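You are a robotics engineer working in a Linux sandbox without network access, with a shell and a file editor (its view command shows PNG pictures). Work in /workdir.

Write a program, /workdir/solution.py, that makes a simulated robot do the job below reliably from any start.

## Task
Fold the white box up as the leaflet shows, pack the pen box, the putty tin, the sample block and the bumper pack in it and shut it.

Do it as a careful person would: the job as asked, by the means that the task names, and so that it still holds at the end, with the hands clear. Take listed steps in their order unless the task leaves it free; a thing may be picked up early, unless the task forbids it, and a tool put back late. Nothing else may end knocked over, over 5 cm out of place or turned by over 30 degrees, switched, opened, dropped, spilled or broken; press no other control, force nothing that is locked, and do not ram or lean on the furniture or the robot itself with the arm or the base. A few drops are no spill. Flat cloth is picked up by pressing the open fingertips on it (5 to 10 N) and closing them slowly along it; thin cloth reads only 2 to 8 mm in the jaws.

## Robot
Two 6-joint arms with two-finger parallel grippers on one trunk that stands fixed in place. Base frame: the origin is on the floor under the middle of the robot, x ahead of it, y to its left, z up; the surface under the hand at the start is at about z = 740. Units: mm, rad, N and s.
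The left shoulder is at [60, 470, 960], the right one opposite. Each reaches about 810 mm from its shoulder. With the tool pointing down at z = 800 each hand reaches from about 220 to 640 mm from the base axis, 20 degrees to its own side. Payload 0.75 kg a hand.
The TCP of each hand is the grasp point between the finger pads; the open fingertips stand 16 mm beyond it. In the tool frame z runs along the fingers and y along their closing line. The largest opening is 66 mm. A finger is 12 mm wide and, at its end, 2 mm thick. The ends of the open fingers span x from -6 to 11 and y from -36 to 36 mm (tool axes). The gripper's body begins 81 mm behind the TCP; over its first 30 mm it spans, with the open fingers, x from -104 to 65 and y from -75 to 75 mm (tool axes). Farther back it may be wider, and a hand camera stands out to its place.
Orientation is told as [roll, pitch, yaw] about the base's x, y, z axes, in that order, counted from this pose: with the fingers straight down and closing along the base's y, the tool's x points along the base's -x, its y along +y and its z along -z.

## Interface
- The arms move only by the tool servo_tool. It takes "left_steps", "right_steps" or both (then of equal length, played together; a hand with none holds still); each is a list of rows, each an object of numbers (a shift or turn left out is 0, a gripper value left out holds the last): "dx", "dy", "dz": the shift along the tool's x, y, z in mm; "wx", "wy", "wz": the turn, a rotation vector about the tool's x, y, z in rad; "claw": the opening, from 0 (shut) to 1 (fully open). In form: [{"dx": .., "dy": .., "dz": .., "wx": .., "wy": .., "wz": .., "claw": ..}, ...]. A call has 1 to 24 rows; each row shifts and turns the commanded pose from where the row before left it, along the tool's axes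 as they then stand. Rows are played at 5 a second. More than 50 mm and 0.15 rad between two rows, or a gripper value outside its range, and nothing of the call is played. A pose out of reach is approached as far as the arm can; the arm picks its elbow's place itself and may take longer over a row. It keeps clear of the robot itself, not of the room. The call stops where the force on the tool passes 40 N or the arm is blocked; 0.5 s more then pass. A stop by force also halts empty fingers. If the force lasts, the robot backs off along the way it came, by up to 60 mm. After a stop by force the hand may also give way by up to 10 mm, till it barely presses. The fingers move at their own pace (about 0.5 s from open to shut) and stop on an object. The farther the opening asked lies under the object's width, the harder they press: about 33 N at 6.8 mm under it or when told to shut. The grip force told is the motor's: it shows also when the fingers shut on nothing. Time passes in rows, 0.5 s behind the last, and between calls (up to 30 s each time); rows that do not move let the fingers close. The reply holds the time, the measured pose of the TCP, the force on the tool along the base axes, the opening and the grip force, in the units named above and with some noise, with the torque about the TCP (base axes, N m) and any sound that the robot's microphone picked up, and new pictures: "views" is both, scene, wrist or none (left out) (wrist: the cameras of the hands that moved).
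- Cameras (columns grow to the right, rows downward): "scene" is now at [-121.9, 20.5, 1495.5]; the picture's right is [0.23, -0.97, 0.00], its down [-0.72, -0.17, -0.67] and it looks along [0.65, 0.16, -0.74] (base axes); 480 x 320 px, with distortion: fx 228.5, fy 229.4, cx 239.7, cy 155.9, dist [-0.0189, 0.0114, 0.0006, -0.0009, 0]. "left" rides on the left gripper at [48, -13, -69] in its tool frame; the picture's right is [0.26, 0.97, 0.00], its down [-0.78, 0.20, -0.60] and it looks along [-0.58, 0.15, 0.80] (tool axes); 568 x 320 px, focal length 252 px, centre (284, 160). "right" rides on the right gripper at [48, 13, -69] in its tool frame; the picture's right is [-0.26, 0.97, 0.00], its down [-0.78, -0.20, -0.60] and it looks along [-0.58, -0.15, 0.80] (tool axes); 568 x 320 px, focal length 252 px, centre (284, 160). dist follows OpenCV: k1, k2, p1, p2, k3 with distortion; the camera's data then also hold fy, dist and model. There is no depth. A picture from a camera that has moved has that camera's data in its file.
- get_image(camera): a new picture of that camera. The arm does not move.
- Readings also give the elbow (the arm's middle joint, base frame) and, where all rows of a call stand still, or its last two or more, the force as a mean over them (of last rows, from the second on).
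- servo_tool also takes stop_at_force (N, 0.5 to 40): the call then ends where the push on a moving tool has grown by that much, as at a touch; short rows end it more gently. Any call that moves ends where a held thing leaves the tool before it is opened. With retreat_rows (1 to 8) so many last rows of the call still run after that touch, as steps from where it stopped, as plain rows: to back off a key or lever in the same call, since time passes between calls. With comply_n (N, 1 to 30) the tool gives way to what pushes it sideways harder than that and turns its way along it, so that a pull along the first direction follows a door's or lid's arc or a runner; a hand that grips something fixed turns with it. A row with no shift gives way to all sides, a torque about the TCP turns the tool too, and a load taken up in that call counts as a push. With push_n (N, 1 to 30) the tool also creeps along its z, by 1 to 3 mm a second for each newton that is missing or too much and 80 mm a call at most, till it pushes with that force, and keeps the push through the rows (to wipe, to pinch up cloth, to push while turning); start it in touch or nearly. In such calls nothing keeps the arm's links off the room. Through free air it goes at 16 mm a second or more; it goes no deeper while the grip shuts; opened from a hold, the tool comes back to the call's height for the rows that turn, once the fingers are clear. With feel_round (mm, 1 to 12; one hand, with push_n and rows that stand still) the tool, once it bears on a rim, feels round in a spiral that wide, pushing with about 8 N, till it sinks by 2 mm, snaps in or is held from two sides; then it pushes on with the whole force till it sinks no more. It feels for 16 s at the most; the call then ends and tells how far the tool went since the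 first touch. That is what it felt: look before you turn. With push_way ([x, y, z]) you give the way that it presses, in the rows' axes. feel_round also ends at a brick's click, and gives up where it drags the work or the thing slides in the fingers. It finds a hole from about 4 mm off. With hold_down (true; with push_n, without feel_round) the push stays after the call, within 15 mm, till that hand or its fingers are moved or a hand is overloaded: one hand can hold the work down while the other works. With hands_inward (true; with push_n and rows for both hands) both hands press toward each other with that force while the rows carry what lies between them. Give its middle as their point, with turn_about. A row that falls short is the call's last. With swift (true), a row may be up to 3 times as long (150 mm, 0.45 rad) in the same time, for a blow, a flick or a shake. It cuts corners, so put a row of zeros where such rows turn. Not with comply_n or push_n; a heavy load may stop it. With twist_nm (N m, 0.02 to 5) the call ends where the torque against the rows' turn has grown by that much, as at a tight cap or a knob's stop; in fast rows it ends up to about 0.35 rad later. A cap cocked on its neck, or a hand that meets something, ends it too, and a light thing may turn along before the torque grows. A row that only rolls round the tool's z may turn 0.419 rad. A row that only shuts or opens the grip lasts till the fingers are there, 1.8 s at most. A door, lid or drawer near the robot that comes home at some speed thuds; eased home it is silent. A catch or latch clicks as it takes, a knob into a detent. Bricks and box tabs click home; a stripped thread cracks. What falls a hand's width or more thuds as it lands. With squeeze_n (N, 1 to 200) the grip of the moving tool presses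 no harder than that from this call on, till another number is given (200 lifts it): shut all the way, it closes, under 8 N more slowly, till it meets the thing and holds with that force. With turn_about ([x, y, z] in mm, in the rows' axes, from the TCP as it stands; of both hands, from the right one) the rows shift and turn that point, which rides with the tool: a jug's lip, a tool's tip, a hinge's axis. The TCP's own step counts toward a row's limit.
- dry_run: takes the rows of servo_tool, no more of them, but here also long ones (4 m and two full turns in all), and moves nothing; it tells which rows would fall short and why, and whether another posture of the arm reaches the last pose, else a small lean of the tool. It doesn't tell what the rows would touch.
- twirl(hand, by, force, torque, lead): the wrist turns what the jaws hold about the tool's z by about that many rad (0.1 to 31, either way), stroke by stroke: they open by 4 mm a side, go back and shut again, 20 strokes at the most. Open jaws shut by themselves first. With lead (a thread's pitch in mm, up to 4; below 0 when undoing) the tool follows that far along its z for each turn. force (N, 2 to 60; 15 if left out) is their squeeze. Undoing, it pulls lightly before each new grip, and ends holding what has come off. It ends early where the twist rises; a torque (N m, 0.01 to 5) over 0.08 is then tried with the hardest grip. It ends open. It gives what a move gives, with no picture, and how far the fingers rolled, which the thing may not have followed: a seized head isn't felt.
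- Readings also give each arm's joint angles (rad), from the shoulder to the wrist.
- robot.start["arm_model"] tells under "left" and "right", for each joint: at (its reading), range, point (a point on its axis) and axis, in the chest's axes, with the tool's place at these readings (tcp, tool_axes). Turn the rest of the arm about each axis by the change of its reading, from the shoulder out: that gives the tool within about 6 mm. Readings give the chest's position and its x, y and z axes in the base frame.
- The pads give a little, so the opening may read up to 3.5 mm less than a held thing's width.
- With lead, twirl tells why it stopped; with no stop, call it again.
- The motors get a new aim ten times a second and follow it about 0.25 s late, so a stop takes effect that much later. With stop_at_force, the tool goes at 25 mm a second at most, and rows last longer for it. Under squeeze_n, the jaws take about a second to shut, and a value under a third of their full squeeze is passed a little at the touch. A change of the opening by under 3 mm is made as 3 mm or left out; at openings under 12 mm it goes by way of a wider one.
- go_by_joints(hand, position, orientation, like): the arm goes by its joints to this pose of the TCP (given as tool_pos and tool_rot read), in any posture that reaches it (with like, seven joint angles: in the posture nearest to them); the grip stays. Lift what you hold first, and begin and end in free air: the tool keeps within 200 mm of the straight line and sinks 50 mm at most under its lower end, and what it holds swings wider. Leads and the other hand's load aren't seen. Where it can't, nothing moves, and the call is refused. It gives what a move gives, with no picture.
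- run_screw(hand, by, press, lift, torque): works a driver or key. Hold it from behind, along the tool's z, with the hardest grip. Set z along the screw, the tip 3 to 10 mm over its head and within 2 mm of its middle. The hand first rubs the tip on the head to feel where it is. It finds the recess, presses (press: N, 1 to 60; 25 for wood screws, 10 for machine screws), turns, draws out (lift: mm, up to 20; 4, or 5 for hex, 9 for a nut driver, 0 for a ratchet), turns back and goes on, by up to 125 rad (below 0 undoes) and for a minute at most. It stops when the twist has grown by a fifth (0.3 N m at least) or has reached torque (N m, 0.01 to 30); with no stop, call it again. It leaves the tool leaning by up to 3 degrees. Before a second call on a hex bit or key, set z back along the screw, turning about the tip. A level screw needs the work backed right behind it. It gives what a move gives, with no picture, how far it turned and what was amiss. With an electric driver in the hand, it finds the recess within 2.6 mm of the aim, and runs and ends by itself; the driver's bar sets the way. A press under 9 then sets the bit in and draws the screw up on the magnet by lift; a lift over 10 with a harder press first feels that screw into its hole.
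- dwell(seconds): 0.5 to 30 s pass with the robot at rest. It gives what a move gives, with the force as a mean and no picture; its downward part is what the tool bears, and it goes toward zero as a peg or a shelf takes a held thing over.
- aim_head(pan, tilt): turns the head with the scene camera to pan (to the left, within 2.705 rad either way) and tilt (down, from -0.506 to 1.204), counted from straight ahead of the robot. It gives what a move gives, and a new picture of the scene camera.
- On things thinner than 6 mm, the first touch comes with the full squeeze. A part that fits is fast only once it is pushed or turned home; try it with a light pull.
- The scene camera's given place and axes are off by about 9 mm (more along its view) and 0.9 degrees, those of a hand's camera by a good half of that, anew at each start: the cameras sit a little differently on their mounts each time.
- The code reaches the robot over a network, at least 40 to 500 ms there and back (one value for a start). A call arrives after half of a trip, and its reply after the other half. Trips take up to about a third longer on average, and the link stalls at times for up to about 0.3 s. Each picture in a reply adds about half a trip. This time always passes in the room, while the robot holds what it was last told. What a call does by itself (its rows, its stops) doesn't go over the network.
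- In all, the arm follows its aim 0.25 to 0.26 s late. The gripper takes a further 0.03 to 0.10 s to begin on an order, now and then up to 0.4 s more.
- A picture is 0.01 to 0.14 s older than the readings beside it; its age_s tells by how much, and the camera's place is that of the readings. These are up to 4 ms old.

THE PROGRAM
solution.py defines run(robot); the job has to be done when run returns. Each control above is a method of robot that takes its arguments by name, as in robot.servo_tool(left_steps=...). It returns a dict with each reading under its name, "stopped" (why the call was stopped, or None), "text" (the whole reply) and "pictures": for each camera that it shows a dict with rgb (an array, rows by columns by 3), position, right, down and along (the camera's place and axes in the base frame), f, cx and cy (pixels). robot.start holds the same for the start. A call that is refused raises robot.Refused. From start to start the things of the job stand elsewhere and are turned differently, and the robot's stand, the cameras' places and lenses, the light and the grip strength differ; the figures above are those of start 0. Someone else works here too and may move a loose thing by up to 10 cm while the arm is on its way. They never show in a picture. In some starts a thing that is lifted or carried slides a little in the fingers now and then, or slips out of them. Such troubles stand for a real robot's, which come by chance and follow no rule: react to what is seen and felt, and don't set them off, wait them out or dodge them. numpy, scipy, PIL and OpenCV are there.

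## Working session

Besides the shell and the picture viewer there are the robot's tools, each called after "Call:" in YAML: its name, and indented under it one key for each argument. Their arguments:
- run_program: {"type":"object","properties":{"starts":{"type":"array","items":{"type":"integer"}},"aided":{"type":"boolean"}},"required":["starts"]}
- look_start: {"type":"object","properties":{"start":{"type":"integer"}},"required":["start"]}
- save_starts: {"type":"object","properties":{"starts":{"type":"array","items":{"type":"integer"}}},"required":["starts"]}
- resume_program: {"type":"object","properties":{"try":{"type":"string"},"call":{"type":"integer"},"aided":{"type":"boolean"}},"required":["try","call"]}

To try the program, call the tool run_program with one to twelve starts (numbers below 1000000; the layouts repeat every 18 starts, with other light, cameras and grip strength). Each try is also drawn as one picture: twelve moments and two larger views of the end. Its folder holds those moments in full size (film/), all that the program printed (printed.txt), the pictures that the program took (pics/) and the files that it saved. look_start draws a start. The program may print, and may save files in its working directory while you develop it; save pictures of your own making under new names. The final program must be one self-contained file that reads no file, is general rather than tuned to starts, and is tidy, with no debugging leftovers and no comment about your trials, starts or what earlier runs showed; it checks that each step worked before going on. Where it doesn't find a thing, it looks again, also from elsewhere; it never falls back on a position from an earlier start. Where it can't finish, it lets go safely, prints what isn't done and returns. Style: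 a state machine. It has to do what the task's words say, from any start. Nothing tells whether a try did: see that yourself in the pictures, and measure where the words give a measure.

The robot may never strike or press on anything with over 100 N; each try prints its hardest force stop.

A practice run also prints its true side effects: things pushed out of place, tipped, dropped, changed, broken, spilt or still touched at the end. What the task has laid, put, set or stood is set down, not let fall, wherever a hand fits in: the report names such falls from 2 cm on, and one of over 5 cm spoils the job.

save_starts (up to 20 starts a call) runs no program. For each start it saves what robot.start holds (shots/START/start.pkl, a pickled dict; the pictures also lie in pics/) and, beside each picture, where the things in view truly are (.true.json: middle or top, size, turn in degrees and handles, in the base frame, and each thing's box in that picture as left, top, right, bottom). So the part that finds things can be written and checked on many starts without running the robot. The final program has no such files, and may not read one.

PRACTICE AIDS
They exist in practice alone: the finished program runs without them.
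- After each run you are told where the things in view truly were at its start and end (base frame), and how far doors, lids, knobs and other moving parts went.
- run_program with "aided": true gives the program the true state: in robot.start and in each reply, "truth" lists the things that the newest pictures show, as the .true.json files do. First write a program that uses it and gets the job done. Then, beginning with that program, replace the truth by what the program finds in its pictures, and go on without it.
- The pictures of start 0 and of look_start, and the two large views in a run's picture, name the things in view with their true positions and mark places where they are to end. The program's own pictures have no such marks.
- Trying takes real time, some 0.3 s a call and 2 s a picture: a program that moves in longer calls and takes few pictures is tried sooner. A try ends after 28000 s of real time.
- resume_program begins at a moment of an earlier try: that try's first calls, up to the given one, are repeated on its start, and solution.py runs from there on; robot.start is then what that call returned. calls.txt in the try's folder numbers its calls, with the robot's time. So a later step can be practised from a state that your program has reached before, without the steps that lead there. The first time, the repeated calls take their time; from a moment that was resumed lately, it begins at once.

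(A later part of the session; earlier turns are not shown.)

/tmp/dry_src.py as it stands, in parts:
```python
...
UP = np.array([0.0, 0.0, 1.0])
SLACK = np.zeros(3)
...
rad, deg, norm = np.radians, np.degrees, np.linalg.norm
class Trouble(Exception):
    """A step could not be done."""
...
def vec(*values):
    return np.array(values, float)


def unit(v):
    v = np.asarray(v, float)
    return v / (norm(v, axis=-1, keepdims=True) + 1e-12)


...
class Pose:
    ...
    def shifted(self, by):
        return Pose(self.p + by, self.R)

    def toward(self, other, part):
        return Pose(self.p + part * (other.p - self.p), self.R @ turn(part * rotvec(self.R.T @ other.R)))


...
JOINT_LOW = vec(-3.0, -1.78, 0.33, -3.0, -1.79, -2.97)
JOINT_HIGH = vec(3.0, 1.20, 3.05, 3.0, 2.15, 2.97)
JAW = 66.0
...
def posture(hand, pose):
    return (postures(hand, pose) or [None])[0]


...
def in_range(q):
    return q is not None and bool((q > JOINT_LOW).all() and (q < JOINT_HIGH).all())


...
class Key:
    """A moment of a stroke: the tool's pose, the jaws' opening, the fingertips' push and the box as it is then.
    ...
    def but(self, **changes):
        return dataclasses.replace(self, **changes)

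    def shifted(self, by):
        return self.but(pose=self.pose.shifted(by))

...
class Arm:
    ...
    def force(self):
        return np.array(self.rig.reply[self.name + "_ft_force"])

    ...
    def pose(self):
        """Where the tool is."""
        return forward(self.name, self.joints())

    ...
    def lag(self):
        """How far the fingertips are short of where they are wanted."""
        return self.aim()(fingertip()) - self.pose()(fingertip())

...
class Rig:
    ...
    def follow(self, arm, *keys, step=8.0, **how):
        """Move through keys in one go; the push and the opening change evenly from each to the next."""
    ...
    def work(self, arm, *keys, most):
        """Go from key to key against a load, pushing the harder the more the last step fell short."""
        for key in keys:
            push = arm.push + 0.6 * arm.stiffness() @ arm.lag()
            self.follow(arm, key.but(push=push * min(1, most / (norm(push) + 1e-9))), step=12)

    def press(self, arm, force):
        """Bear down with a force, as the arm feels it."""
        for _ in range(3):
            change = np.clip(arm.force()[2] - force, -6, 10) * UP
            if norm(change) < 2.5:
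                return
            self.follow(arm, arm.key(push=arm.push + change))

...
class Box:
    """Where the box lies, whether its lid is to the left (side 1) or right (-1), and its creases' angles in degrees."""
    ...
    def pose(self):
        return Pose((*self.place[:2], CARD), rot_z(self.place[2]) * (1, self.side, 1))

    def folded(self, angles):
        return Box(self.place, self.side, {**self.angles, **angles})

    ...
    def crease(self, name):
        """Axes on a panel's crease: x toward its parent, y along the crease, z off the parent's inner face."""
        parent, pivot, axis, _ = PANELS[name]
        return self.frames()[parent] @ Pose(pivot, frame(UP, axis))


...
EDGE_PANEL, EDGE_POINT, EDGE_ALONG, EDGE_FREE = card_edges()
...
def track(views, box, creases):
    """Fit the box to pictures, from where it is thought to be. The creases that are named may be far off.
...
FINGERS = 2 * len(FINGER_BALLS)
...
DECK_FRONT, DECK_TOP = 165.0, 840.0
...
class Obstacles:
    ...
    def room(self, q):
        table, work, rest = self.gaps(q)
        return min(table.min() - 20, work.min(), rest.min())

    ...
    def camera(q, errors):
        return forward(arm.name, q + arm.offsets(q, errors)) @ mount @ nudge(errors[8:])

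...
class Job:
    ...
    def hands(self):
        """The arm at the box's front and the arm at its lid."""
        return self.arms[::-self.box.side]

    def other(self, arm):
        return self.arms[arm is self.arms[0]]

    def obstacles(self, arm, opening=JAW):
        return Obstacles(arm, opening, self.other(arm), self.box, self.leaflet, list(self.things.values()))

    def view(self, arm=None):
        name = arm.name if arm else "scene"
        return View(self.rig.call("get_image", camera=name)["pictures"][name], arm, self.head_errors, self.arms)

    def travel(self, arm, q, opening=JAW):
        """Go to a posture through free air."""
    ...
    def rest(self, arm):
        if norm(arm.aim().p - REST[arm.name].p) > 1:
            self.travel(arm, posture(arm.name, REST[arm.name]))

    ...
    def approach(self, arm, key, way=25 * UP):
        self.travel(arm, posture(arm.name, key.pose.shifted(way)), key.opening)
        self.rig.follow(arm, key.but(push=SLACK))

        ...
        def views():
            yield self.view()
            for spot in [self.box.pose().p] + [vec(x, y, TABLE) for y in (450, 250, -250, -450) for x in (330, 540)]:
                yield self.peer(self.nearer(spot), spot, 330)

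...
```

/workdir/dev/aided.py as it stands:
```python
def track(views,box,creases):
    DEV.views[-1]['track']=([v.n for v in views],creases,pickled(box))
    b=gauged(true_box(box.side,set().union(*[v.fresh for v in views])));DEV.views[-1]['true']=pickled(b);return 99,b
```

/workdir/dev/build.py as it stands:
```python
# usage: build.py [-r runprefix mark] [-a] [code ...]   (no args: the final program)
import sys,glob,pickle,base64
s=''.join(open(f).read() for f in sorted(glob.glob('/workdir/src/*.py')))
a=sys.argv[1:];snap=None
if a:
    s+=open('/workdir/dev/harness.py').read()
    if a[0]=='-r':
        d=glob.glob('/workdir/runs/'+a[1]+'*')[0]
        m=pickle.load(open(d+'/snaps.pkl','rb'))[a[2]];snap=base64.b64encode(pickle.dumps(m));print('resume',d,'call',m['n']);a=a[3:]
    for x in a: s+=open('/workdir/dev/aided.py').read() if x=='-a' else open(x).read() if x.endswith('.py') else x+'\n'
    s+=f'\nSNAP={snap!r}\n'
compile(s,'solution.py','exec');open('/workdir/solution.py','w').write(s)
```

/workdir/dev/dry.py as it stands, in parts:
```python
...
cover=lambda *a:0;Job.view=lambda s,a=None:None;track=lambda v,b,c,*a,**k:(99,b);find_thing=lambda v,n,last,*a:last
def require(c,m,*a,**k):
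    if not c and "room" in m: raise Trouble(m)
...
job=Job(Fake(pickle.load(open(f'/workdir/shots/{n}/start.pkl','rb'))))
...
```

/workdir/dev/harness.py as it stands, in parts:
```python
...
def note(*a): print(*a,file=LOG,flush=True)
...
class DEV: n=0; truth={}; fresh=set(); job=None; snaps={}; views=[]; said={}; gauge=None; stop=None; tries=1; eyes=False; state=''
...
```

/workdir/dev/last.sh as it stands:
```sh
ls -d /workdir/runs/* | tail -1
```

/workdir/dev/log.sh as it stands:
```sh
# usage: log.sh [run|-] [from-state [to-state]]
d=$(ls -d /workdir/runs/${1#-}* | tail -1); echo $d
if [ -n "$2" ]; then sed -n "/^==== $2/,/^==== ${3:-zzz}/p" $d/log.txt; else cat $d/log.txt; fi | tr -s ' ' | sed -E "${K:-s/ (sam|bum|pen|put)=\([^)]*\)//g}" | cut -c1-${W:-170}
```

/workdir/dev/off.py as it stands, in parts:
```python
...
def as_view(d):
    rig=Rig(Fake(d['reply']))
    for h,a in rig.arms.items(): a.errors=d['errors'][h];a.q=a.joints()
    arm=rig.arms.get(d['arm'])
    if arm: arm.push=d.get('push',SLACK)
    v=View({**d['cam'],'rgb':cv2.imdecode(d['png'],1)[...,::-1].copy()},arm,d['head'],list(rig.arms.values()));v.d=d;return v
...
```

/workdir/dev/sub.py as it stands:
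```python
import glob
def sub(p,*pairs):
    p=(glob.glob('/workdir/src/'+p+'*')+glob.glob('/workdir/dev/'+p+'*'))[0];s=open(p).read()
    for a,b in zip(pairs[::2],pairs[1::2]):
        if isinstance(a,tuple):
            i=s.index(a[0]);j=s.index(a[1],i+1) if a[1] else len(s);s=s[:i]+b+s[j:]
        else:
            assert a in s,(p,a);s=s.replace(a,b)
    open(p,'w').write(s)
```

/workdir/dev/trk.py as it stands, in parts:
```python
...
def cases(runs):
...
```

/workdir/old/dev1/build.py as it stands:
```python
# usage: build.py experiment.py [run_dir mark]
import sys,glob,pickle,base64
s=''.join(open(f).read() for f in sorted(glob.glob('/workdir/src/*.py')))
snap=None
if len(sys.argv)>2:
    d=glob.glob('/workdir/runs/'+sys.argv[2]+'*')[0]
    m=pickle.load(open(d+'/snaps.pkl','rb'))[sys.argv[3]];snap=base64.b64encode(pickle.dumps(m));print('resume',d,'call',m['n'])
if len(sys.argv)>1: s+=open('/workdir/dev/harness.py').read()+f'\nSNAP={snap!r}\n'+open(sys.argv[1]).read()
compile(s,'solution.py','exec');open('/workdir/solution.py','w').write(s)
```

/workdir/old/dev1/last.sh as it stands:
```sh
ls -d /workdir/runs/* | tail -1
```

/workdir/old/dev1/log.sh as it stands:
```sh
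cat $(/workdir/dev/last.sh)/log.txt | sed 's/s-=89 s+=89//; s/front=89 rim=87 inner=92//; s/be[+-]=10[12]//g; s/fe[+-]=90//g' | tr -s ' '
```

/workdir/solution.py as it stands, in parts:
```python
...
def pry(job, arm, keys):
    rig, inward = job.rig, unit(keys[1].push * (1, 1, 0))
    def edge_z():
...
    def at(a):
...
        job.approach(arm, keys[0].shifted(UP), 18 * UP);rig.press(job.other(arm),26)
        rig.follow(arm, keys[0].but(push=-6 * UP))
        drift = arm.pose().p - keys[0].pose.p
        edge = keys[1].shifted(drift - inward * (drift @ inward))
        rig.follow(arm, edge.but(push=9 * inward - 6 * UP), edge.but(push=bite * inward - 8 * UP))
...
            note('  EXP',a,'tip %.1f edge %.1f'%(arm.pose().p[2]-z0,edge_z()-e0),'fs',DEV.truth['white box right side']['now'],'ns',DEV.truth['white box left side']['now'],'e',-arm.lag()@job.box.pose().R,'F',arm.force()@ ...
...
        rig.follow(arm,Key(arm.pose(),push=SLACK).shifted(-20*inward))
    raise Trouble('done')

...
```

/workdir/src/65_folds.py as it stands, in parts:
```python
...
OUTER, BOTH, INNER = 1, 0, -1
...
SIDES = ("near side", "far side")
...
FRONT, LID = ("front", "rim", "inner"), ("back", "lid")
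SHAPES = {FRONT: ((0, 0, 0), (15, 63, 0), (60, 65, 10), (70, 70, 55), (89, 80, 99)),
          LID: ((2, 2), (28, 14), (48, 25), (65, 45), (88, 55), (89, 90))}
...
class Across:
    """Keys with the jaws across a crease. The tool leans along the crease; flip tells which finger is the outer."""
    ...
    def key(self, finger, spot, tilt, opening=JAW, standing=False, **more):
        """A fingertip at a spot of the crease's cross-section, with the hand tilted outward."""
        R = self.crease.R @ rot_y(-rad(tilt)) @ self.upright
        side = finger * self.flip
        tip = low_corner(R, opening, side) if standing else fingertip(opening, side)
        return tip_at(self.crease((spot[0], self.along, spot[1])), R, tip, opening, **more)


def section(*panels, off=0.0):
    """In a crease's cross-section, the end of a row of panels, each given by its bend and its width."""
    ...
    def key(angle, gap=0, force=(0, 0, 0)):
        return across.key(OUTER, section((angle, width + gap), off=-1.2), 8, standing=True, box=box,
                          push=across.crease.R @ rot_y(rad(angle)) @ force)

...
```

```bash
cd /workdir; bash dev/log.sh - | grep -B1 EXP | grep -v "^--" | cut -c1-150
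```

```text
 126 R4 -94,-36,54 e9,-5,3 P7,0,-1 F0,-1,-2 o66 g0 [l F2,-1,25] front=1 back=1
 EXP bite 7 7 0 4 tip 51.5 edge 0.0 0 0.1
 132 R4 -97,-31,53 e4,0,2 P4,0,0 F0,-1,-2 o66 g0 [l F3,-1,26] ns=1 front=1 back=0 B=(418,33,y32,t0)
 EXP bite 7 4 0 4 tip 50.6 edge 0.3 0 0.7
 138 R5 -89,-39,78 e7,-5,3 P4,0,-1 F1,0,-3 o66 g0 [l F4,-3,25] front=0 back=1
 EXP bite 8 4 0 5 tip 74.4 edge -0.1 0 0.0
 144 R5 -86,-41,78 e8,-8,3 P5,0,-1 F0,-1,-2 o66 g0 [l F4,-1,26] 
 EXP bite 8 5.5 0 5 tip 74.9 edge 0.0 0 0.1
 150 R6 -85,-34,78 e9,0,2 P7,2,-1 F-1,0,-2 o66 g0 [l F3,-1,26] front=1 back=0 B=(419,33,y32,t0)
 EXP bite 7 7 2 5 tip 74.2 edge -0.0 0 -0.1
 156 R6 -81,-52,78 e13,-17,3 P7,-2,-1 F0,0,-2 o66 g0 [l F3,-2,26] front=0 back=1
 EXP bite 7 7 -2 5 tip 74.6 edge 0.1 0 0.1
 162 R6 -89,-29,77 e5,3,1 P5,2,-1 F-1,0,-2 o66 g0 [l F3,-1,26] ns=1 front=1 back=0 B=(419,34,y33,t0)
 EXP bite 8 5 2 5 tip 73.4 edge 0.3 0 0.8
 168 R6 -94,-31,78 e0,3,3 P3,2,-1 F-1,0,-1 o66 g0 [l F3,-2,26] ns=1 B=(419,34,y33,t0)
 EXP bite 8 3 2 5 tip 74.7 edge 0.5 0 1.1
 174 R6 -84,-51,77 e10,-15,2 P5,-2,-1 F-1,-1,-2 o66 g0 [l F2,-0,27] ns=1 back=1
 EXP bite 8 5 -2 5 tip 73.7 edge 0.3 0 0.6
```

```bash
cd /workdir/dev; cat > e.py <<'E'
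def pry(job, arm, keys):
    rig, inward = job.rig, unit(keys[1].push * (1, 1, 0))
    def edge_z():
        t=DEV.truth['white box left side'];return t['centre'][2]+25*np.sin(rad(t['now']+DEV.truth['white box right side']['now']))
    def at(a):
        A=(0,2,6,12,18,24,30,36);i=max(j for j in range(7) if A[j]<=a);p=(a-A[i])/(A[i+1]-A[i])
        return Key(keys[1+i].pose.toward(keys[2+i].pose,p),JAW,keys[1+i].push*(1-p)+keys[2+i].push*p)
    for bite in (7,9,5.5):
        job.approach(arm, keys[0].shifted(UP), 18 * UP);rig.press(job.other(arm),26)
        rig.follow(arm, keys[0].but(push=-6 * UP))
        drift = arm.pose().p - keys[0].pose.p
        edge = keys[1].shifted(drift - inward * (drift @ inward))
        rig.follow(arm, edge.but(push=9 * inward - 6 * UP), edge.but(push=bite * inward - 8 * UP))
        z0,e0,off=arm.pose().p[2],edge_z(),arm.pose().p - keys[1].pose.p
        note('  EXP',bite,'q',deg(arm.q),'lead',arm.lead)
        for a in (0,2,6,9,12,15,18,21):
            k=at(a);rig.follow(arm,k.shifted(off).but(push=k.push*bite/7), step=30)
            note('  EXP',a,'tip %.1f edge %.1f'%(arm.pose().p[2]-z0,edge_z()-e0),'fs',DEV.truth['white box right side']['now'],'ns',DEV.truth['white box left side']['now'],'e',-arm.lag()@job.box.pose().R,'F',arm.force()@job.box.pose().R,arm.lead.round().astype(int))
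            if a>2 and edge_z()-e0<8: break
        rig.follow(arm,Key(arm.pose(),push=SLACK).shifted(-20*inward))
    raise Trouble('done')
E
cd ..; python3 dev/build.py -r 103_start34 raise_near_side dev/e.py
```

```text
resume /workdir/runs/103_start34 call 113
```

Call:
resume_program:
  try: "103_start34"
  call: 113
  aided: true

```text
start 34: the program ran to its end; ended at 271 s after 42 calls; force stops 0; side effects: kit box right side is still touched; picture: runs/106_start34/film.png
truly, at the start (base frame, mm): white box middle [389.0, 0.0, 741.0], turned 31.0 degrees; pen box middle [522.0, 295.0, 750.0], turned -153.0 degrees; white box inside top [388.0, 2.0, 743.0], turned 31.0 degrees; putty tin middle [367.0, 456.0, 750.0], turned -143.0 degrees; sample block middle [384.0, -389.0, 749.0], turned 162.0 degrees; bumper pack middle [279.0, -236.0, 750.0], turned 111.0 degrees; white box right lid wing middle [357.0, 261.0, 741.0], turned to 0.0 degrees (shut 90.0, open 0.0); white box right back ear middle [427.0, 163.0, 741.0], turned to 0.0 degrees (shut 90.0, open 0.0); white box lid middle [267.0, 204.0, 741.0], turned to 0.0 degrees (shut 90.0, open 0.0); white box left front ear middle [352.0, -164.0, 741.0], turned to -0.0 degrees (shut 90.0, open 0.0); white box left side middle [289.0, -59.0, 741.0], turned to 0.0 degrees (shut 90.0, open 0.0); white box back wall middle [327.0, 104.0, 741.0], turned to -0.0 degrees (shut 90.0, open 0.0); white box front wall middle [451.0, -104.0, 741.0], turned to -0.0 degrees (shut 90.0, open 0.0); white box wall top middle [465.0, -128.0, 741.0], turned to -0.0 degrees (shut 90.0, open 0.0); white box inner wall middle [479.0, -151.0, 741.0], turned to 0.0 degrees (shut 90.0, open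 0.0); white box lid flap middle [210.0, 300.0, 741.0], turned to 0.0 degrees (shut 90.0, open 0.0)
truly, at the end (base frame, mm): white box middle [419.0, 34.0, 742.0], turned 32.0 degrees; pen box middle [588.0, 367.0, 750.0], turned -180.0 degrees; putty tin middle [388.0, 490.0, 750.0], turned -22.0 degrees; sample block middle [384.0, -389.0, 749.0], turned 162.0 degrees; bumper pack middle [505.0, -348.0, 750.0], turned 180.0 degrees; white box right side middle [518.0, 95.0, 741.0], turned to 0.0 degrees (shut 90.0, open 0.0); white box left side middle [321.0, -28.0, 742.0], turned to 0.7 degrees (shut 90.0, open 0.0); white box right front ear middle [583.0, -9.0, 742.0], turned to 0.2 degrees (shut 90.0, open 0.0); white box front wall middle [484.0, -69.0, 742.0], turned to 0.6 degrees (shut 90.0, open 0.0); white box right back ear middle [454.0, 197.0, 742.0], turned to 0.1 degrees (shut 90.0, open 0.0); white box wall top middle [498.0, -93.0, 742.0], turned to -0.0 degrees (shut 90.0, open 0.0); white box left back ear middle [257.0, 75.0, 742.0], turned to 0.0 degrees (shut 90.0, open 0.0); white box inner wall middle [513.0, -116.0, 742.0], turned to -0.0 degrees (shut 90.0, open 0.0); white box back wall middle [355.0, 136.0, 742.0], turned to 0.3 degrees (shut 90.0, open 0.0); leaflet middle [762.0, 154.0, 873.0], turned -100.0 degrees; white box right lid wing middle [382.0, 294.0, 742.0], turned to 1.0 degrees (shut 90.0, open 0.0)
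truly, parts that move: white box right lid wing turns from 90 (shut) to 0 (open) degrees: 0 at the start, 0 to 1 on the way, 1 at the end; white box right back ear turns from 90 (shut) to 0 (open) degrees: 0 at the start, 0 to 0.1 on the way, 0.1 at the end; white box lid turns from 90 (shut) to 0 (open) degrees: 0 at the start, 0 to 0 on the way, 0 at the end; white box left front ear turns from 90 (shut) to 0 (open) degrees: -0 at the start, -0 to 0.1 on the way, 0 at the end; white box left side turns from 90 (shut) to 0 (open) degrees: 0 at the start, 0 to 5.4 on the way, 0.7 at the end; white box back wall turns from 90 (shut) to 0 (open) degrees: -0 at the start, -0 to 1.9 on the way, 0.3 at the end; white box front wall turns from 90 (shut) to 0 (open) degrees: -0 at the start, -0 to 1.3 on the way, 0.6 at the end; white box wall top turns from 90 (shut) to 0 (open) degrees: -0 at the start, -0 to -0 on the way, -0 at the end
```

```bash
cd /workdir; bash dev/log.sh - | grep EXP | cut -c1-150;  python3 dev/build.py -r 103_start39 raise_near_side dev/e.py
```

```text
 EXP 7 q [ 58.6 41.5 87.1 -5.1 44.4 -59.8] lead [ 1. 1. 1. 1. 1. -0.6]
 EXP 0 tip 0.8 edge 0.0 fs -0.0 ns -0.0 e [0.7 0.4 0.8] F [-1.2 2.5 -3.1] [-1 -1 1 -1 -1 -1]
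 EXP 2 tip 7.6 edge 5.7 fs 1.6 ns -0.0 e [ 1. 0.4 -0.5] F [-3.3 3.2 -3.4] [-1 -1 1 1 1 -1]
 EXP 6 tip 22.5 edge 21.7 fs 5.2 ns 1.0 e [ 0.1 -0.6 -1.8] F [-5.4 0.5 -3.2] [-1 -1 -1 1 1 -1]
 EXP 9 tip 33.3 edge 32.0 fs 7.1 ns 4.4 e [-0.1 0.3 -3. ] F [-5.3 1. -3.5] [-1 -1 -1 1 1 -1]
 EXP 12 tip 51.0 edge 0.0 fs -0.0 ns 0.1 e [10.3 -7.3 2.6] F [ 0.5 -1.1 -2.3] [-1 -1 -1 1 1 -1]
 EXP 9 q [ 58.5 41.4 87.3 -5.1 44.3 -59.9] lead [-1. 1. 1. -0.6 -0.5 -1. ]
 EXP 0 tip 1.0 edge 0.0 fs 0.0 ns -0.0 e [0.5 0.6 1. ] F [-8.7 1. -1.8] [-1 -1 -1 -1 -1 -1]
 EXP 2 tip 7.9 edge 5.7 fs 1.6 ns -0.0 e [ 1.7 1.8 -0.3] F [-7.8 1.6 -3.2] [-1 -1 -1 0 1 -1]
 EXP 6 tip 24.9 edge 24.0 fs 5.7 ns 1.1 e [1.6 1.8 0.6] F [-7.7 0.8 -2.8] [-1 -1 -1 1 1 -1]
 EXP 9 tip 35.8 edge 34.6 fs 7.5 ns 5.4 e [ 1.4 1.3 -0.6] F [-7.1 1.8 -3.1] [-1 -1 -1 1 1 -1]
 EXP 12 tip 54.4 edge 0.1 fs -0.0 ns 0.2 e [ 14.8 -12.4 6.1] F [ 0.3 -0.7 -2. ] [-1 -1 -1 1 1 -1]
 EXP 5.5 q [ 58.4 41.4 87.4 -5.1 44.1 -60. ] lead [ 1. 1. 1. 1. 1. -0.4]
 EXP 0 tip 0.5 edge 0.0 fs 0.0 ns -0.0 e [0.7 0.2 0.4] F [-5.9 0.8 -3. ] [-1 -1 -1 1 -1 -1]
 EXP 2 tip 6.2 edge 5.6 fs 1.4 ns -0.0 e [ 0.8 0.6 -1.9] F [-4.6 1. -2.8] [-1 -1 -1 1 1 -1]
 EXP 6 tip 23.9 edge 22.8 fs 5.4 ns 1.1 e [ 0.5 0.2 -0.4] F [-5.1 1.1 -3. ] [-1 -1 -1 1 1 -1]
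 EXP 9 tip 34.3 edge 33.1 fs 7.3 ns 4.4 e [-0.1 0.6 -2.1] F [-5. 2.3 -4.3] [-1 -1 -1 1 1 -1]
 EXP 12 tip 51.1 edge 0.3 fs 0.0 ns 0.7 e [ 8.5 -6.7 2.8] F [ 0.1 -0.6 -2.7] [-1 -1 -1 1 1 -1]
resume /workdir/runs/103_start39 call 94
```

```bash
cd /workdir; cat > /tmp/c.py <<'E'
exec(open('/workdir/dev/off.py').read())
for p in ((418,31,32),(444,30,28),(452,33,22),(433,20,18),(415,23,16),(419,-23,-36)):
    print(p,Box((p[0],p[1],rad(p[2])),1).pose()(EDGE_POINT)[:,0].min().round())
for place in ((404,-19,rad(-1)),(406,-14,0),(415,-10,0.02)):
  box=Box(place,1)
  for lean in (0,10,20):
    across = Across(box.crease("front"), 0, lean, -1)
    print(place,lean,[deg(posture('right',across.key(BOTH, section((front, 49.1), (rim, 1.5)), 85 - front - rim, 0.0).pose)).round() for front,rim in ((32,8),(8,105),(8,114))])
print(deg(JOINT_LOW),deg(JOINT_HIGH))
E
python3 /tmp/c.py; grep -h "best . crease_rim" runs/10[23]*/log.txt | sort | uniq -c; python3 - <<'E'
import pickle
r=pickle.load(open('/workdir/shots/0/start.pkl','rb'))
m=r['arm_model']['right'];print({k:(v if k not in('joints',) else [j['range'] for j in v]) for k,v in m.items()} if isinstance(m,dict) else m)
E
```

```text
(418, 31, 32) 150.0
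(444, 30, 28) 190.0
(452, 33, 22) 221.0
(433, 20, 18) 219.0
(415, 23, 16) 210.0
(419, -23, -36) 226.0
(404, -19, -0.017453292519943295) 0 [array([ 25.,  34., 114.,  80.,  40., -42.]), array([ 50.,  53.,  67., -17.,  82.,  56.]), array([ 51.,  60.,  57., -22.,  94.,  57.])]
(404, -19, -0.017453292519943295) 10 [array([ 23.,  38., 105.,  66.,  51., -31.]), array([ 47.,  59.,  57., -11.,  92.,  52.]), array([ 48.,  67.,  44., -15., 104.,  54.])]
(404, -19, -0.017453292519943295) 20 [array([ 22.,  44.,  95.,  57.,  63., -23.]), array([ 44.,  66.,  44.,  -4., 104.,  50.]), array([ 45.,  77.,  25.,  -9., 118.,  52.])]
(406, -14, 0) 0 [array([ 25.,  35., 111.,  78.,  41., -40.]), array([ 50.,  55.,  65., -18.,  83.,  55.]), array([ 52.,  62.,  54., -22.,  95.,  56.])]
(406, -14, 0) 10 [array([ 23.,  39., 102.,  64.,  52., -29.]), array([ 47.,  60.,  54., -11.,  94.,  51.]), array([ 49.,  69.,  40., -16., 106.,  52.])]
      1   best l crease_rim.stroke [0, -1] 0.65
      1   best r crease_rim.stroke [0, -1] 0.41
      1   best r crease_rim.stroke [0, -1] 0.65
      2   best r crease_rim.stroke [0, -1] 0.72
      2   best r crease_rim.stroke [0, -1] 0.76
      1   best r crease_rim.stroke [0, -1] 0.77
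      1   best r crease_rim.stroke [0, -1] 0.81
      2   best r crease_rim.stroke [0, -1] 0.83
      1   best r crease_rim.stroke [0, -1] 0.88
      1   best r crease_rim.stroke [0, -1] 0.91
      1   best r crease_rim.stroke [0, -1] 1.0
      1   best r crease_rim.stroke [10, -1] 0.97
      3   best r crease_rim.stroke [10, -1] 1.0
{'at': [0.96813, 0.57282, 0.0, 1.0465, 0.0007, 1.54514, 0.96011], 'range': [[-3.05433, 3.05433], [-1.81514, 1.22173], [0.0, 0.0], [0.03491, 3.10669], [-3.05433, 3.05433], [-1.8326, 2.19911], [-3.05433, 3.05433]], 'point': [[60.0, -470.0, -48.1], [60.0, -470.0, 0.0], [60.0, -470.0, 0.0], [180.5, -294.8, 219.8], [293.8, -130.2, 210.1], [350.4, -47.9, 205.3], [348.9, -49.9, 100.5]], 'axis': [[0.0, 0.0, 1.0], [-0.8239, 0.5668, 0.0], [0.0, 0.0, 0.0], [-0.8239, 0.5668, 0.0], [0.5661, 0.8229, -0.0485], [-0.8238, 0.5668, 0.0008], [-0.0136, -0.0184, -0.9997]], 'slides': [False, False, False, False, False, False, False], 'tcp': [347.7, -51.6, 5.6], 'tool_axes': [[-0.9999, -0.0071, 0.0129], [-0.0073, 0.9998, -0.0183], [-0.0128, -0.0184, -0.9997]]}AttributeError: 'NoneType' object has no attribute 'degrees'

The above exception was the direct cause of the following exception:

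Traceback (most recent call last):
  File "/tmp/c.py", line 8, in <module>
    print(place,lean,[deg(posture('right',across.key(BOTH, section((front, 49.1), (rim, 1.5)), 85 - front - rim, 0.0).pose)).round() for front,rim in ((32,8),(8,105),(8,114))])
                      ~~~^^^^^^^^^^^^^^^^^^^^^^^^^^^^^^^^^^^^^^^^^^^^^^^^^^^^^^^^^^^^^^^^^^^^^^^^^^^^^^^^^^^^^^^^^^^^^^^^^^^
TypeError: loop of ufunc does not support argument 0 of type NoneType which has no callable degrees method
```

```bash
cd /workdir/dev; python3 - <<'E'
from sub import sub
sub('50_',"(q[4] - 0.12) / 0.25, (2.97 - abs(q[5])) / 0.3,\n                        table","(q[4] - 0.12) / 0.25, (2.97 - abs(q[5])) / 0.3,\n                        (JOINT_HIGH - q).min() / 0.1, rest.min() / 25,\n                        table",
"(work[FINGERS:].min() + 3) / 15, rest.min() / 25)","(work[FINGERS:].min() + 3) / 15)",
"""            if in_range(q) and q[4] > 0.35 and abs(q[3]) < 1.3 and q[2] > 0.5 and obstacles.room(q) > 30:
""","""            if (in_range(q) and q[4] > 0.35 and abs(q[3]) < 1.3 and q[2] > 0.5 and place[0] > DECK_FRONT + 110
                    and obstacles.room(q) > 30):
""")
sub('70_',
('def first_place','def bring_blank'),
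'''def first_place(box):
    """A place near the blank's, and turned as it is, that is out from under the deck and in reach of both hands."""
    x, _, yaw = box.place
    nearest = max(np.interp(abs(deg(yaw)), (5, 18), (442, 415)), x - box.pose()(EDGE_POINT)[:, 0].min() + DECK_FRONT + 12)
    return vec(np.clip(x, nearest, 470), np.clip(2.5 * deg(yaw), -35, 30), yaw)


''',
"""    rig.follow(helper, clamped.but(push=helper.push - 2 * UP), step=3)
    rig.press(helper, 28)
""","""    rig.follow(helper, clamped.but(push=helper.push + 3 * UP), step=3)
    rig.press(helper, 27)
""",
"""    require(angles["flap"] > 83, "the flap""","""    require(angles["lid"] > 85 or angles["lid"] + angles["flap"] > 158, "the flap""")
sub('75_',"""            job.travel(arm, q)
            views.append(job.view(arm))
        job.rest(arm)
""","""            with contextlib.suppress(rig.robot.Refused):
                job.travel(arm, q)
                views.append(job.view(arm))
        job.rest(arm)
""")
E
cd ..; export OMP_NUM_THREADS=1; (for i in 16 9 11; do python3 dev/dry.py $i 412 -15 2>&1| grep -E "shift|pinn|tipp|crease_rim|Error|Trouble|done" | tr '\n' ' '; echo; done) & for i in 12 1 0; do python3 dev/dry.py $i 405 -15 2>&1| grep -E "shift|pinn|tipp|crease_rim|Error|Trouble|done"| tr '\n' ' '; echo; done; wait
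cat > /tmp/hyp2.py <<'E'
exec(open('/workdir/dev/trk.py').read())
C=[c for c in cases(['102','103']) if ('crease_rim' in c[2] or 'roll_front' in c[2]) and 'rim' in c[4]]
def f(i):
    c=C[i];V=[as_view(d) for d in c[3]];R=[]
    for sh in SHAPES[FRONT]:
        s,b=track(V,c[6].folded(dict(zip(FRONT,sh))),SIDES+FRONT);R.append((round(s),np.array([cover(v,b)*(norm(v.camera.p-b.pose().p)/v.focal[0])**2/1000 for v in V]),*[round(b.angles[k]) for k in FRONT]))
    return R
import multiprocessing as mp
with mp.Pool(2) as p: res=p.map(f,range(len(C)))
for w in ((0,0,0),(3,0,0),(3,3,3),(10,0,0),(10,10,10),(0,10,10)):
    bad=[(c[0][-2:],[round(c[6].angles[k]) for k in FRONT],r[2:]) for c,R in zip(C,res) for r in [max(R,key=lambda r:r[0]+r[1]@w)] if abs(r[2]-c[6].angles['front'])>8 or abs(r[3]+r[4]-c[6].angles['rim']-c[6].angles['inner'])>15]
    print(w,len(bad),'of',len(C),bad[:6])
E
python3 /tmp/hyp2.py
```

```text
shift [140.2  10.    0. ] done [1051.8000000000004, 454] 7.886336326599121 
shift [52.6 30.   0. ]    r tipping (36, 0, 1) 0.68 done [1053.8000000000006, 454] 9.724161863327026 
shift [  0. -16.   0.] done [1009.6000000000006, 435] 7.723901987075806 
shift [136.9  14.    0. ] done [1010.8000000000003, 428] 7.870121717453003 
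shift [  38. -140.    0.]    l tipping (28, -28, 1) 0.69 done [1006.2000000000004, 431] 8.686232328414917 
shift [ 0. 83.  0.] done [993.6000000000003, 426] 7.667745113372803 
(0, 0, 0) 5 of 20 [('25', [21, 59, 1], (52, 85, 106)), ('25', [18, 60, 2], (48, 9, 10)), ('25', [21, 60, 1], (53, 2, -1)), ('37', [18, 63, 2], (-1, 87, -1)), ('41', [15, 62, 5], (1, 84, -1))]
(3, 0, 0) 5 of 20 [('25', [21, 59, 1], (53, 0, -1)), ('25', [18, 60, 2], (48, 10, 9)), ('25', [21, 60, 1], (53, 2, -1)), ('37', [18, 63, 2], (-1, 87, -1)), ('41', [15, 62, 5], (1, 84, -1))]
(3, 3, 3) 5 of 20 [('25', [21, 59, 1], (52, 85, 106)), ('25', [18, 60, 2], (48, 10, 9)), ('25', [21, 60, 1], (53, 2, -1)), ('37', [18, 63, 2], (-1, 87, -1)), ('41', [15, 62, 5], (1, 84, -1))]
(10, 0, 0) 4 of 20 [('25', [18, 60, 2], (48, 10, 9)), ('25', [21, 60, 1], (53, 2, -1)), ('37', [18, 63, 2], (-1, 87, -1)), ('41', [15, 62, 5], (1, 84, -1))]
(10, 10, 10) 6 of 20 [('25', [21, 59, 1], (53, 2, 28)), ('25', [18, 60, 2], (48, 10, 9)), ('25', [21, 60, 1], (53, 2, -1)), ('37', [18, 63, 2], (8, 75, 86)), ('40', [17, 64, 1], (7, 73, 100)), ('41', [15, 62, 5], (1, 84, -1))]
(0, 10, 10) 6 of 20 [('25', [21, 59, 1], (52, 85, 106)), ('25', [18, 60, 2], (48, 10, 9)), ('25', [21, 60, 1], (53, 2, -1)), ('37', [18, 63, 2], (8, 75, 86)), ('40', [17, 64, 1], (7, 73, 100)), ('41', [15, 62, 5], (12, 69, 93))]
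```

```bash
cd /workdir; ls; wc -l src/*; cat dev/build.py; cat dev/harness.py
```

```text
dev
old
pics
runs
shots
solution.py
src
start0
   220 src/10_geometry.py
   184 src/20_rig.py
   118 src/30_box.py
    36 src/35_things.py
   183 src/40_vision.py
   100 src/42_tracking.py
   143 src/44_finding.py
   173 src/50_planning.py
   144 src/60_job.py
   264 src/65_folds.py
   440 src/70_states.py
   186 src/75_packing.py
    78 src/80_main.py
  2269 total
# usage: build.py [-r runprefix mark] [-a] [code ...]   (no args: the final program)
import sys,glob,pickle,base64
s=''.join(open(f).read() for f in sorted(glob.glob('/workdir/src/*.py')))
a=sys.argv[1:];snap=None
if a:
    s+=open('/workdir/dev/harness.py').read()
    if a[0]=='-r':
        d=glob.glob('/workdir/runs/'+a[1]+'*')[0]
        m=pickle.load(open(d+'/snaps.pkl','rb'))[a[2]];snap=base64.b64encode(pickle.dumps(m));print('resume',d,'call',m['n']);a=a[3:]
    for x in a: s+=open('/workdir/dev/aided.py').read() if x=='-a' else open(x).read() if x.endswith('.py') else x+'\n'
    s+=f'\nSNAP={snap!r}\n'
compile(s,'solution.py','exec');open('/workdir/solution.py','w').write(s)


# ---- development harness
import pickle, base64, time, traceback
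np.set_printoptions(precision=1,suppress=True,linewidth=200,legacy='1.25')
LOG=open('log.txt','w')
def note(*a): print(*a,file=LOG,flush=True)
def TRUE():
    l,r=('near','far')[::DEV.job.box.side if DEV.job and DEV.job.box else 1]
    d={'front wall':'front','wall top':'rim','inner wall':'inner','back wall':'back','lid':'lid','lid flap':'flap'}
    return {**{f'{a} {k}':f'{b} {v}' for k,v in (('side','side'),('front ear','front ear'),('back ear','back ear'),('lid wing','wing')) for a,b in(('left',l),('right',r))},**d}
SHORT=lambda n:n.replace('near ','n').replace('far ','f').replace('front ear','fe').replace('back ear','be').replace('side','s').replace('wing','w')
class DEV: n=0; truth={}; fresh=set(); job=None; snaps={}; views=[]; said={}; gauge=None; stop=None; tries=1; eyes=False; state=''
def true_angles(fresh=False): return {v:DEV.truth['white box '+k]['now'] for k,v in TRUE().items() if 'white box '+k in (DEV.fresh if fresh else DEV.truth)}
def tsum(full=False):
    now={SHORT(k):round(v) for k,v in true_angles().items()};b=DEV.truth.get('white box')
    if b: now['B']='(%.0f,%.0f,y%.0f,t%.0f)'%(*b['centre'][:2],b['yaw'],b['tilt'])
    for n in SIZES:
        t=DEV.truth.get(n)
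        if t and not full: now[n[:3]]='(%.0f,%.0f,%.0f,y%.0f,t%.0f)'%(*t['centre'],t['yaw'],t['tilt'])
    s=' '.join(f'{k}={v}' for k,v in now.items() if (v not in(0,1,-1) if full else v!=DEV.said.get(k,0)))
    DEV.said.update(now);return s
def pickled(v):
    if isinstance(v,Arm): return ('@arm',v.name)
    if isinstance(v,dict): return {pickled(k):pickled(x) for k,x in v.items()}
    if isinstance(v,list): return [pickled(x) for x in v]
    if isinstance(v,np.ndarray): return v.copy()
    if type(v).__name__ in('Pose','Box','Thing'): return ('@obj',type(v).__name__,pickled(v.__dict__))
    return v
def unpickled(v,job=None):
    if isinstance(v,tuple) and len(v) and isinstance(v[0],str) and v[0]=='@arm': return job.rig.arms[v[1]]
    if isinstance(v,tuple) and len(v) and isinstance(v[0],str) and v[0]=='@obj':
        c=globals()[v[1]];o=c.__new__(c);o.__dict__.update(unpickled(v[2],job));getattr(o,'angles',{}).setdefault('base',0);return o
    if isinstance(v,dict): return {unpickled(k,job):unpickled(x,job) for k,x in v.items()}
    if isinstance(v,list): return [unpickled(x,job) for x in v]
    return v
def mark(name):
    job=DEV.job
    job.rig.call('dwell',seconds=0.5)
    while name in DEV.snaps: name+='+'
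    DEV.snaps[name]={'n':DEV.n,'clicks':job.rig.clicks,'job':pickled({k:v for k,v in job.__dict__.items() if k!='rig'}),'arms':{h:pickled({k:v for k,v in a.__dict__.items() if k!='rig'}) for h,a in job.rig.arms.items()},'truth':dict(DEV.truth),'gauge':pickled(DEV.gauge),'state':name.rstrip('+')}
    pickle.dump(DEV.snaps,open('snaps.pkl','wb'));note('====',name,'call',DEV.n,'t',round(job.rig.reply['time']),tsum(True))
def absorb(r):
    if 'truth' in r: DEV.fresh={t['name'] for t in r['truth']};DEV.truth.update({t['name']:t for t in r['truth']})
_call=Rig.call
def _logged(self,control,**kw):
    r=_call(self,control,**kw);DEV.n+=1;absorb(r)
    extra=[l for l in r['text'].split('\n') if 'heard' in l];s=''
    for h,a in self.arms.items():
        if h+'_steps' in kw:
            m,w=a.pose(),a.aim();B=DEV.job.box.pose() if DEV.job.box else Pose();I=lambda v:','.join('%.0f'%x for x in v)
            s+=f"{h[0].upper()}{len(kw[h+'_steps'])} {I(B.back(m(fingertip())))} e{I((m(fingertip())-w(fingertip()))@B.R)} P{I(a.push@B.R)} F{I(a.force()@B.R)} o{a.opening():.0f} g{r[h+'_grasp_force']:.0f}".replace('-0','0').replace(' P0,0,0','')
        elif a.push.any() and norm(a.force()-DEV.said.get(h,0))>3: DEV.said[h]=a.force();extra.append('[%s F%.0f,%.0f,%.0f]'%(h[0],*a.force()))
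    t=tsum()
    if s or t or extra: note('',DEV.n,s or control,'STOP '+r['stopped'][:85] if r['stopped'] else '',*extra,t)
    return r
Rig.call=_logged
_view=Job.view
def _seen(self,arm=None):
    v=_view(self,arm);v.n=DEV.n;v.fresh=set(DEV.fresh)
    DEV.views.append({'n':DEV.n,'state':DEV.state,'arm':arm and arm.name,'png':cv2.imencode('.jpg',v.rgb[...,::-1],[1,97,cv2.IMWRITE_JPEG_SAMPLING_FACTOR,cv2.IMWRITE_JPEG_SAMPLING_FACTOR_444])[1],'cam':{'f':v.focal[0],'fy':v.focal[1],'cx':v.centre[0]+.5,'cy':v.centre[1]+.5,'dist':v.dist,'position':v.given.p,'along':v.given.R[:,2],'down':v.given.R[:,1]},'reply':{k:x for k,x in self.rig.reply.items() if k not in('pictures','truth','text')},'errors':{h:a.errors.copy() for h,a in self.rig.arms.items()},'head':self.head_errors.copy(),'box':pickled(self.box),'things':pickled(self.things),'leaflet':pickled(self.leaflet),'truth':dict(DEV.truth),'fresh':set(DEV.fresh),'push':arm and arm.push})
    return v
Job.view=_seen
_best=Job.best
def _noted(self,arm,stroke,*c):
    o=_best(self,arm,stroke,*c);note('  best',arm.name[0],getattr(stroke,'func',stroke).__qualname__.replace('.<locals>',''),[x for x in o if np.isscalar(x)],round(self.obstacles(arm).ease(stroke(*o)),2));return o
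Job.best=_noted
def true_box(side,fresh):
    A=[];Bp=[];Z=Box((0,0,0),side,true_angles())
    for k,v in TRUE().items():
        if 'white box '+k in fresh and PANELS[v][0]=='base': A.append(Z.crease(v).p[:2]);Bp.append(DEV.truth['white box '+k]['pivot'][:2])
    for k in ('lid','lid flap'):
        if {'white box '+k,'white box lid','white box back wall'}<=fresh: A.append(Z.crease(TRUE()[k]).p[:2]);Bp.append(DEV.truth['white box '+k]['pivot'][:2])
    b=DEV.truth['white box'];c=np.array(b['centre'][:2]);place=vec(*c,wrap(rad(b['yaw'])+(side<0)*np.pi))
    if len(A)>=3:
        A=np.array(A);Bp=np.array(Bp);a,b=A-A.mean(0),Bp-Bp.mean(0)
        yaw=np.arctan2((a[:,0]*b[:,1]-a[:,1]*b[:,0]).sum(),(a*b).sum());place=vec(*(Bp.mean(0)-rot_z(yaw)[:2,:2]@A.mean(0)),yaw)
    return Box(place,side,true_angles())
def gauged(box):
    P=DEV.gauge@box.pose();return box.moved((*P.p[:2],np.arctan2(P.R[1,0],P.R[0,0])))
def true_thing(name):
    t=DEV.truth[name];return Thing(name,(DEV.gauge or Pose())@Pose(t['centre'],rot_z(rad(t['yaw']))))
_calibrate=calibrate
def calibrate(views,arms,box):
    r=_calibrate(views,arms,box);box=r[1]
    if DEV.truth: DEV.gauge=box.pose()@true_box(box.side,DEV.fresh).pose().inverse()
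    note('  calibrated',box.place[:2],DEV.gauge and DEV.gauge(box.pose().p)-box.pose().p);return r
_track=track
def track(views,box,creases):
    s,b=_track(views,box,creases);DEV.views[-1]['track']=([v.n for v in views],creases,pickled(box));DEV.views[-1]['fit']=pickled(b);t=''
    if DEV.gauge:
        fresh=set().union(*[v.fresh for v in views]);T=gauged(true_box(box.side,fresh));DEV.views[-1]['true']=pickled(T)
        t='e%.1f,%.1f,%.1f '%(*T.pose().back(b.pose().p)[:2],deg(b.place[2]-T.place[2]))+' '.join(f"{SHORT(v)}:{b.angles[v]:.0f}/{T.angles[v]:.0f}" for k,v in TRUE().items() if 'white box '+k in fresh and abs(b.angles[v]-T.angles[v])>(4 if v in creases else 7))
    else: t='%.0f,%.0f,%.0f '%(*b.place[:2],deg(b.place[2]))+' '.join(f"{SHORT(v)}={b.angles[v]:.0f}" for v in creases)
    note('  look s%.0f'%s,t);return s,b
_find=find_thing
def find_thing(view,name,last=None,within=0):
    near=last and not within
    t=_find(view,name,last,within);DEV.views[-1]['check' if near else 'thing' if view.arm else 'find']=name
    if view.arm or not t or (name in DEV.truth and DEV.gauge and norm(t.pose.p-true_thing(name).pose.p)>12): note('  see',name[:3],'near'*bool(near),t and (t.pose.p-(true_thing(name).pose.p if name in DEV.truth else 0))[:2])
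    return t
def run(robot):
    job=DEV.job=Job(robot);absorb(robot.start);state=survey;failures=collections.Counter()
    s=SNAP and pickle.loads(base64.b64decode(SNAP))
    if s and robot.start.get('time',1)>0:
        job.__dict__.update(unpickled(s['job'],job));DEV.n=s['n'];DEV.truth=s['truth'];DEV.gauge=unpickled(s['gauge']);state=globals()[s['state'].replace('raise_far_side','stand_sides')];job.rig.clicks=s.get('clicks',0)
        for h,a in job.rig.arms.items(): a.__dict__.update(unpickled(s['arms'][h],job))
    first=True;unknown=None
    while state:
        DEV.state=state.__name__
        if not first and unknown is None: mark(state.__name__)
        first=False
        if state.__name__==DEV.stop: break
        try:
            if unknown is not None: take_stock(job,unknown)
            state,unknown=state(job),None
        except (Trouble,robot.Refused) as trouble:
            note('!!!!',DEV.state,DEV.n,repr(trouble)[:200],[f'{f.name}:{f.lineno}' for f in traceback.extract_tb(trouble.__traceback__)[1:4]],tsum(True));failures[state]+=1
            if failures[state]>=DEV.tries: job.view();job.view(job.arms[0]);job.view(job.arms[1]);break
            back_off(job);_,unknown,state=STEPS[state]
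        except Exception: note('!!!!',traceback.format_exc()[-700:]);break
    else: mark('end')
    pickle.dump(DEV.views,open('views.pkl','wb'))
```

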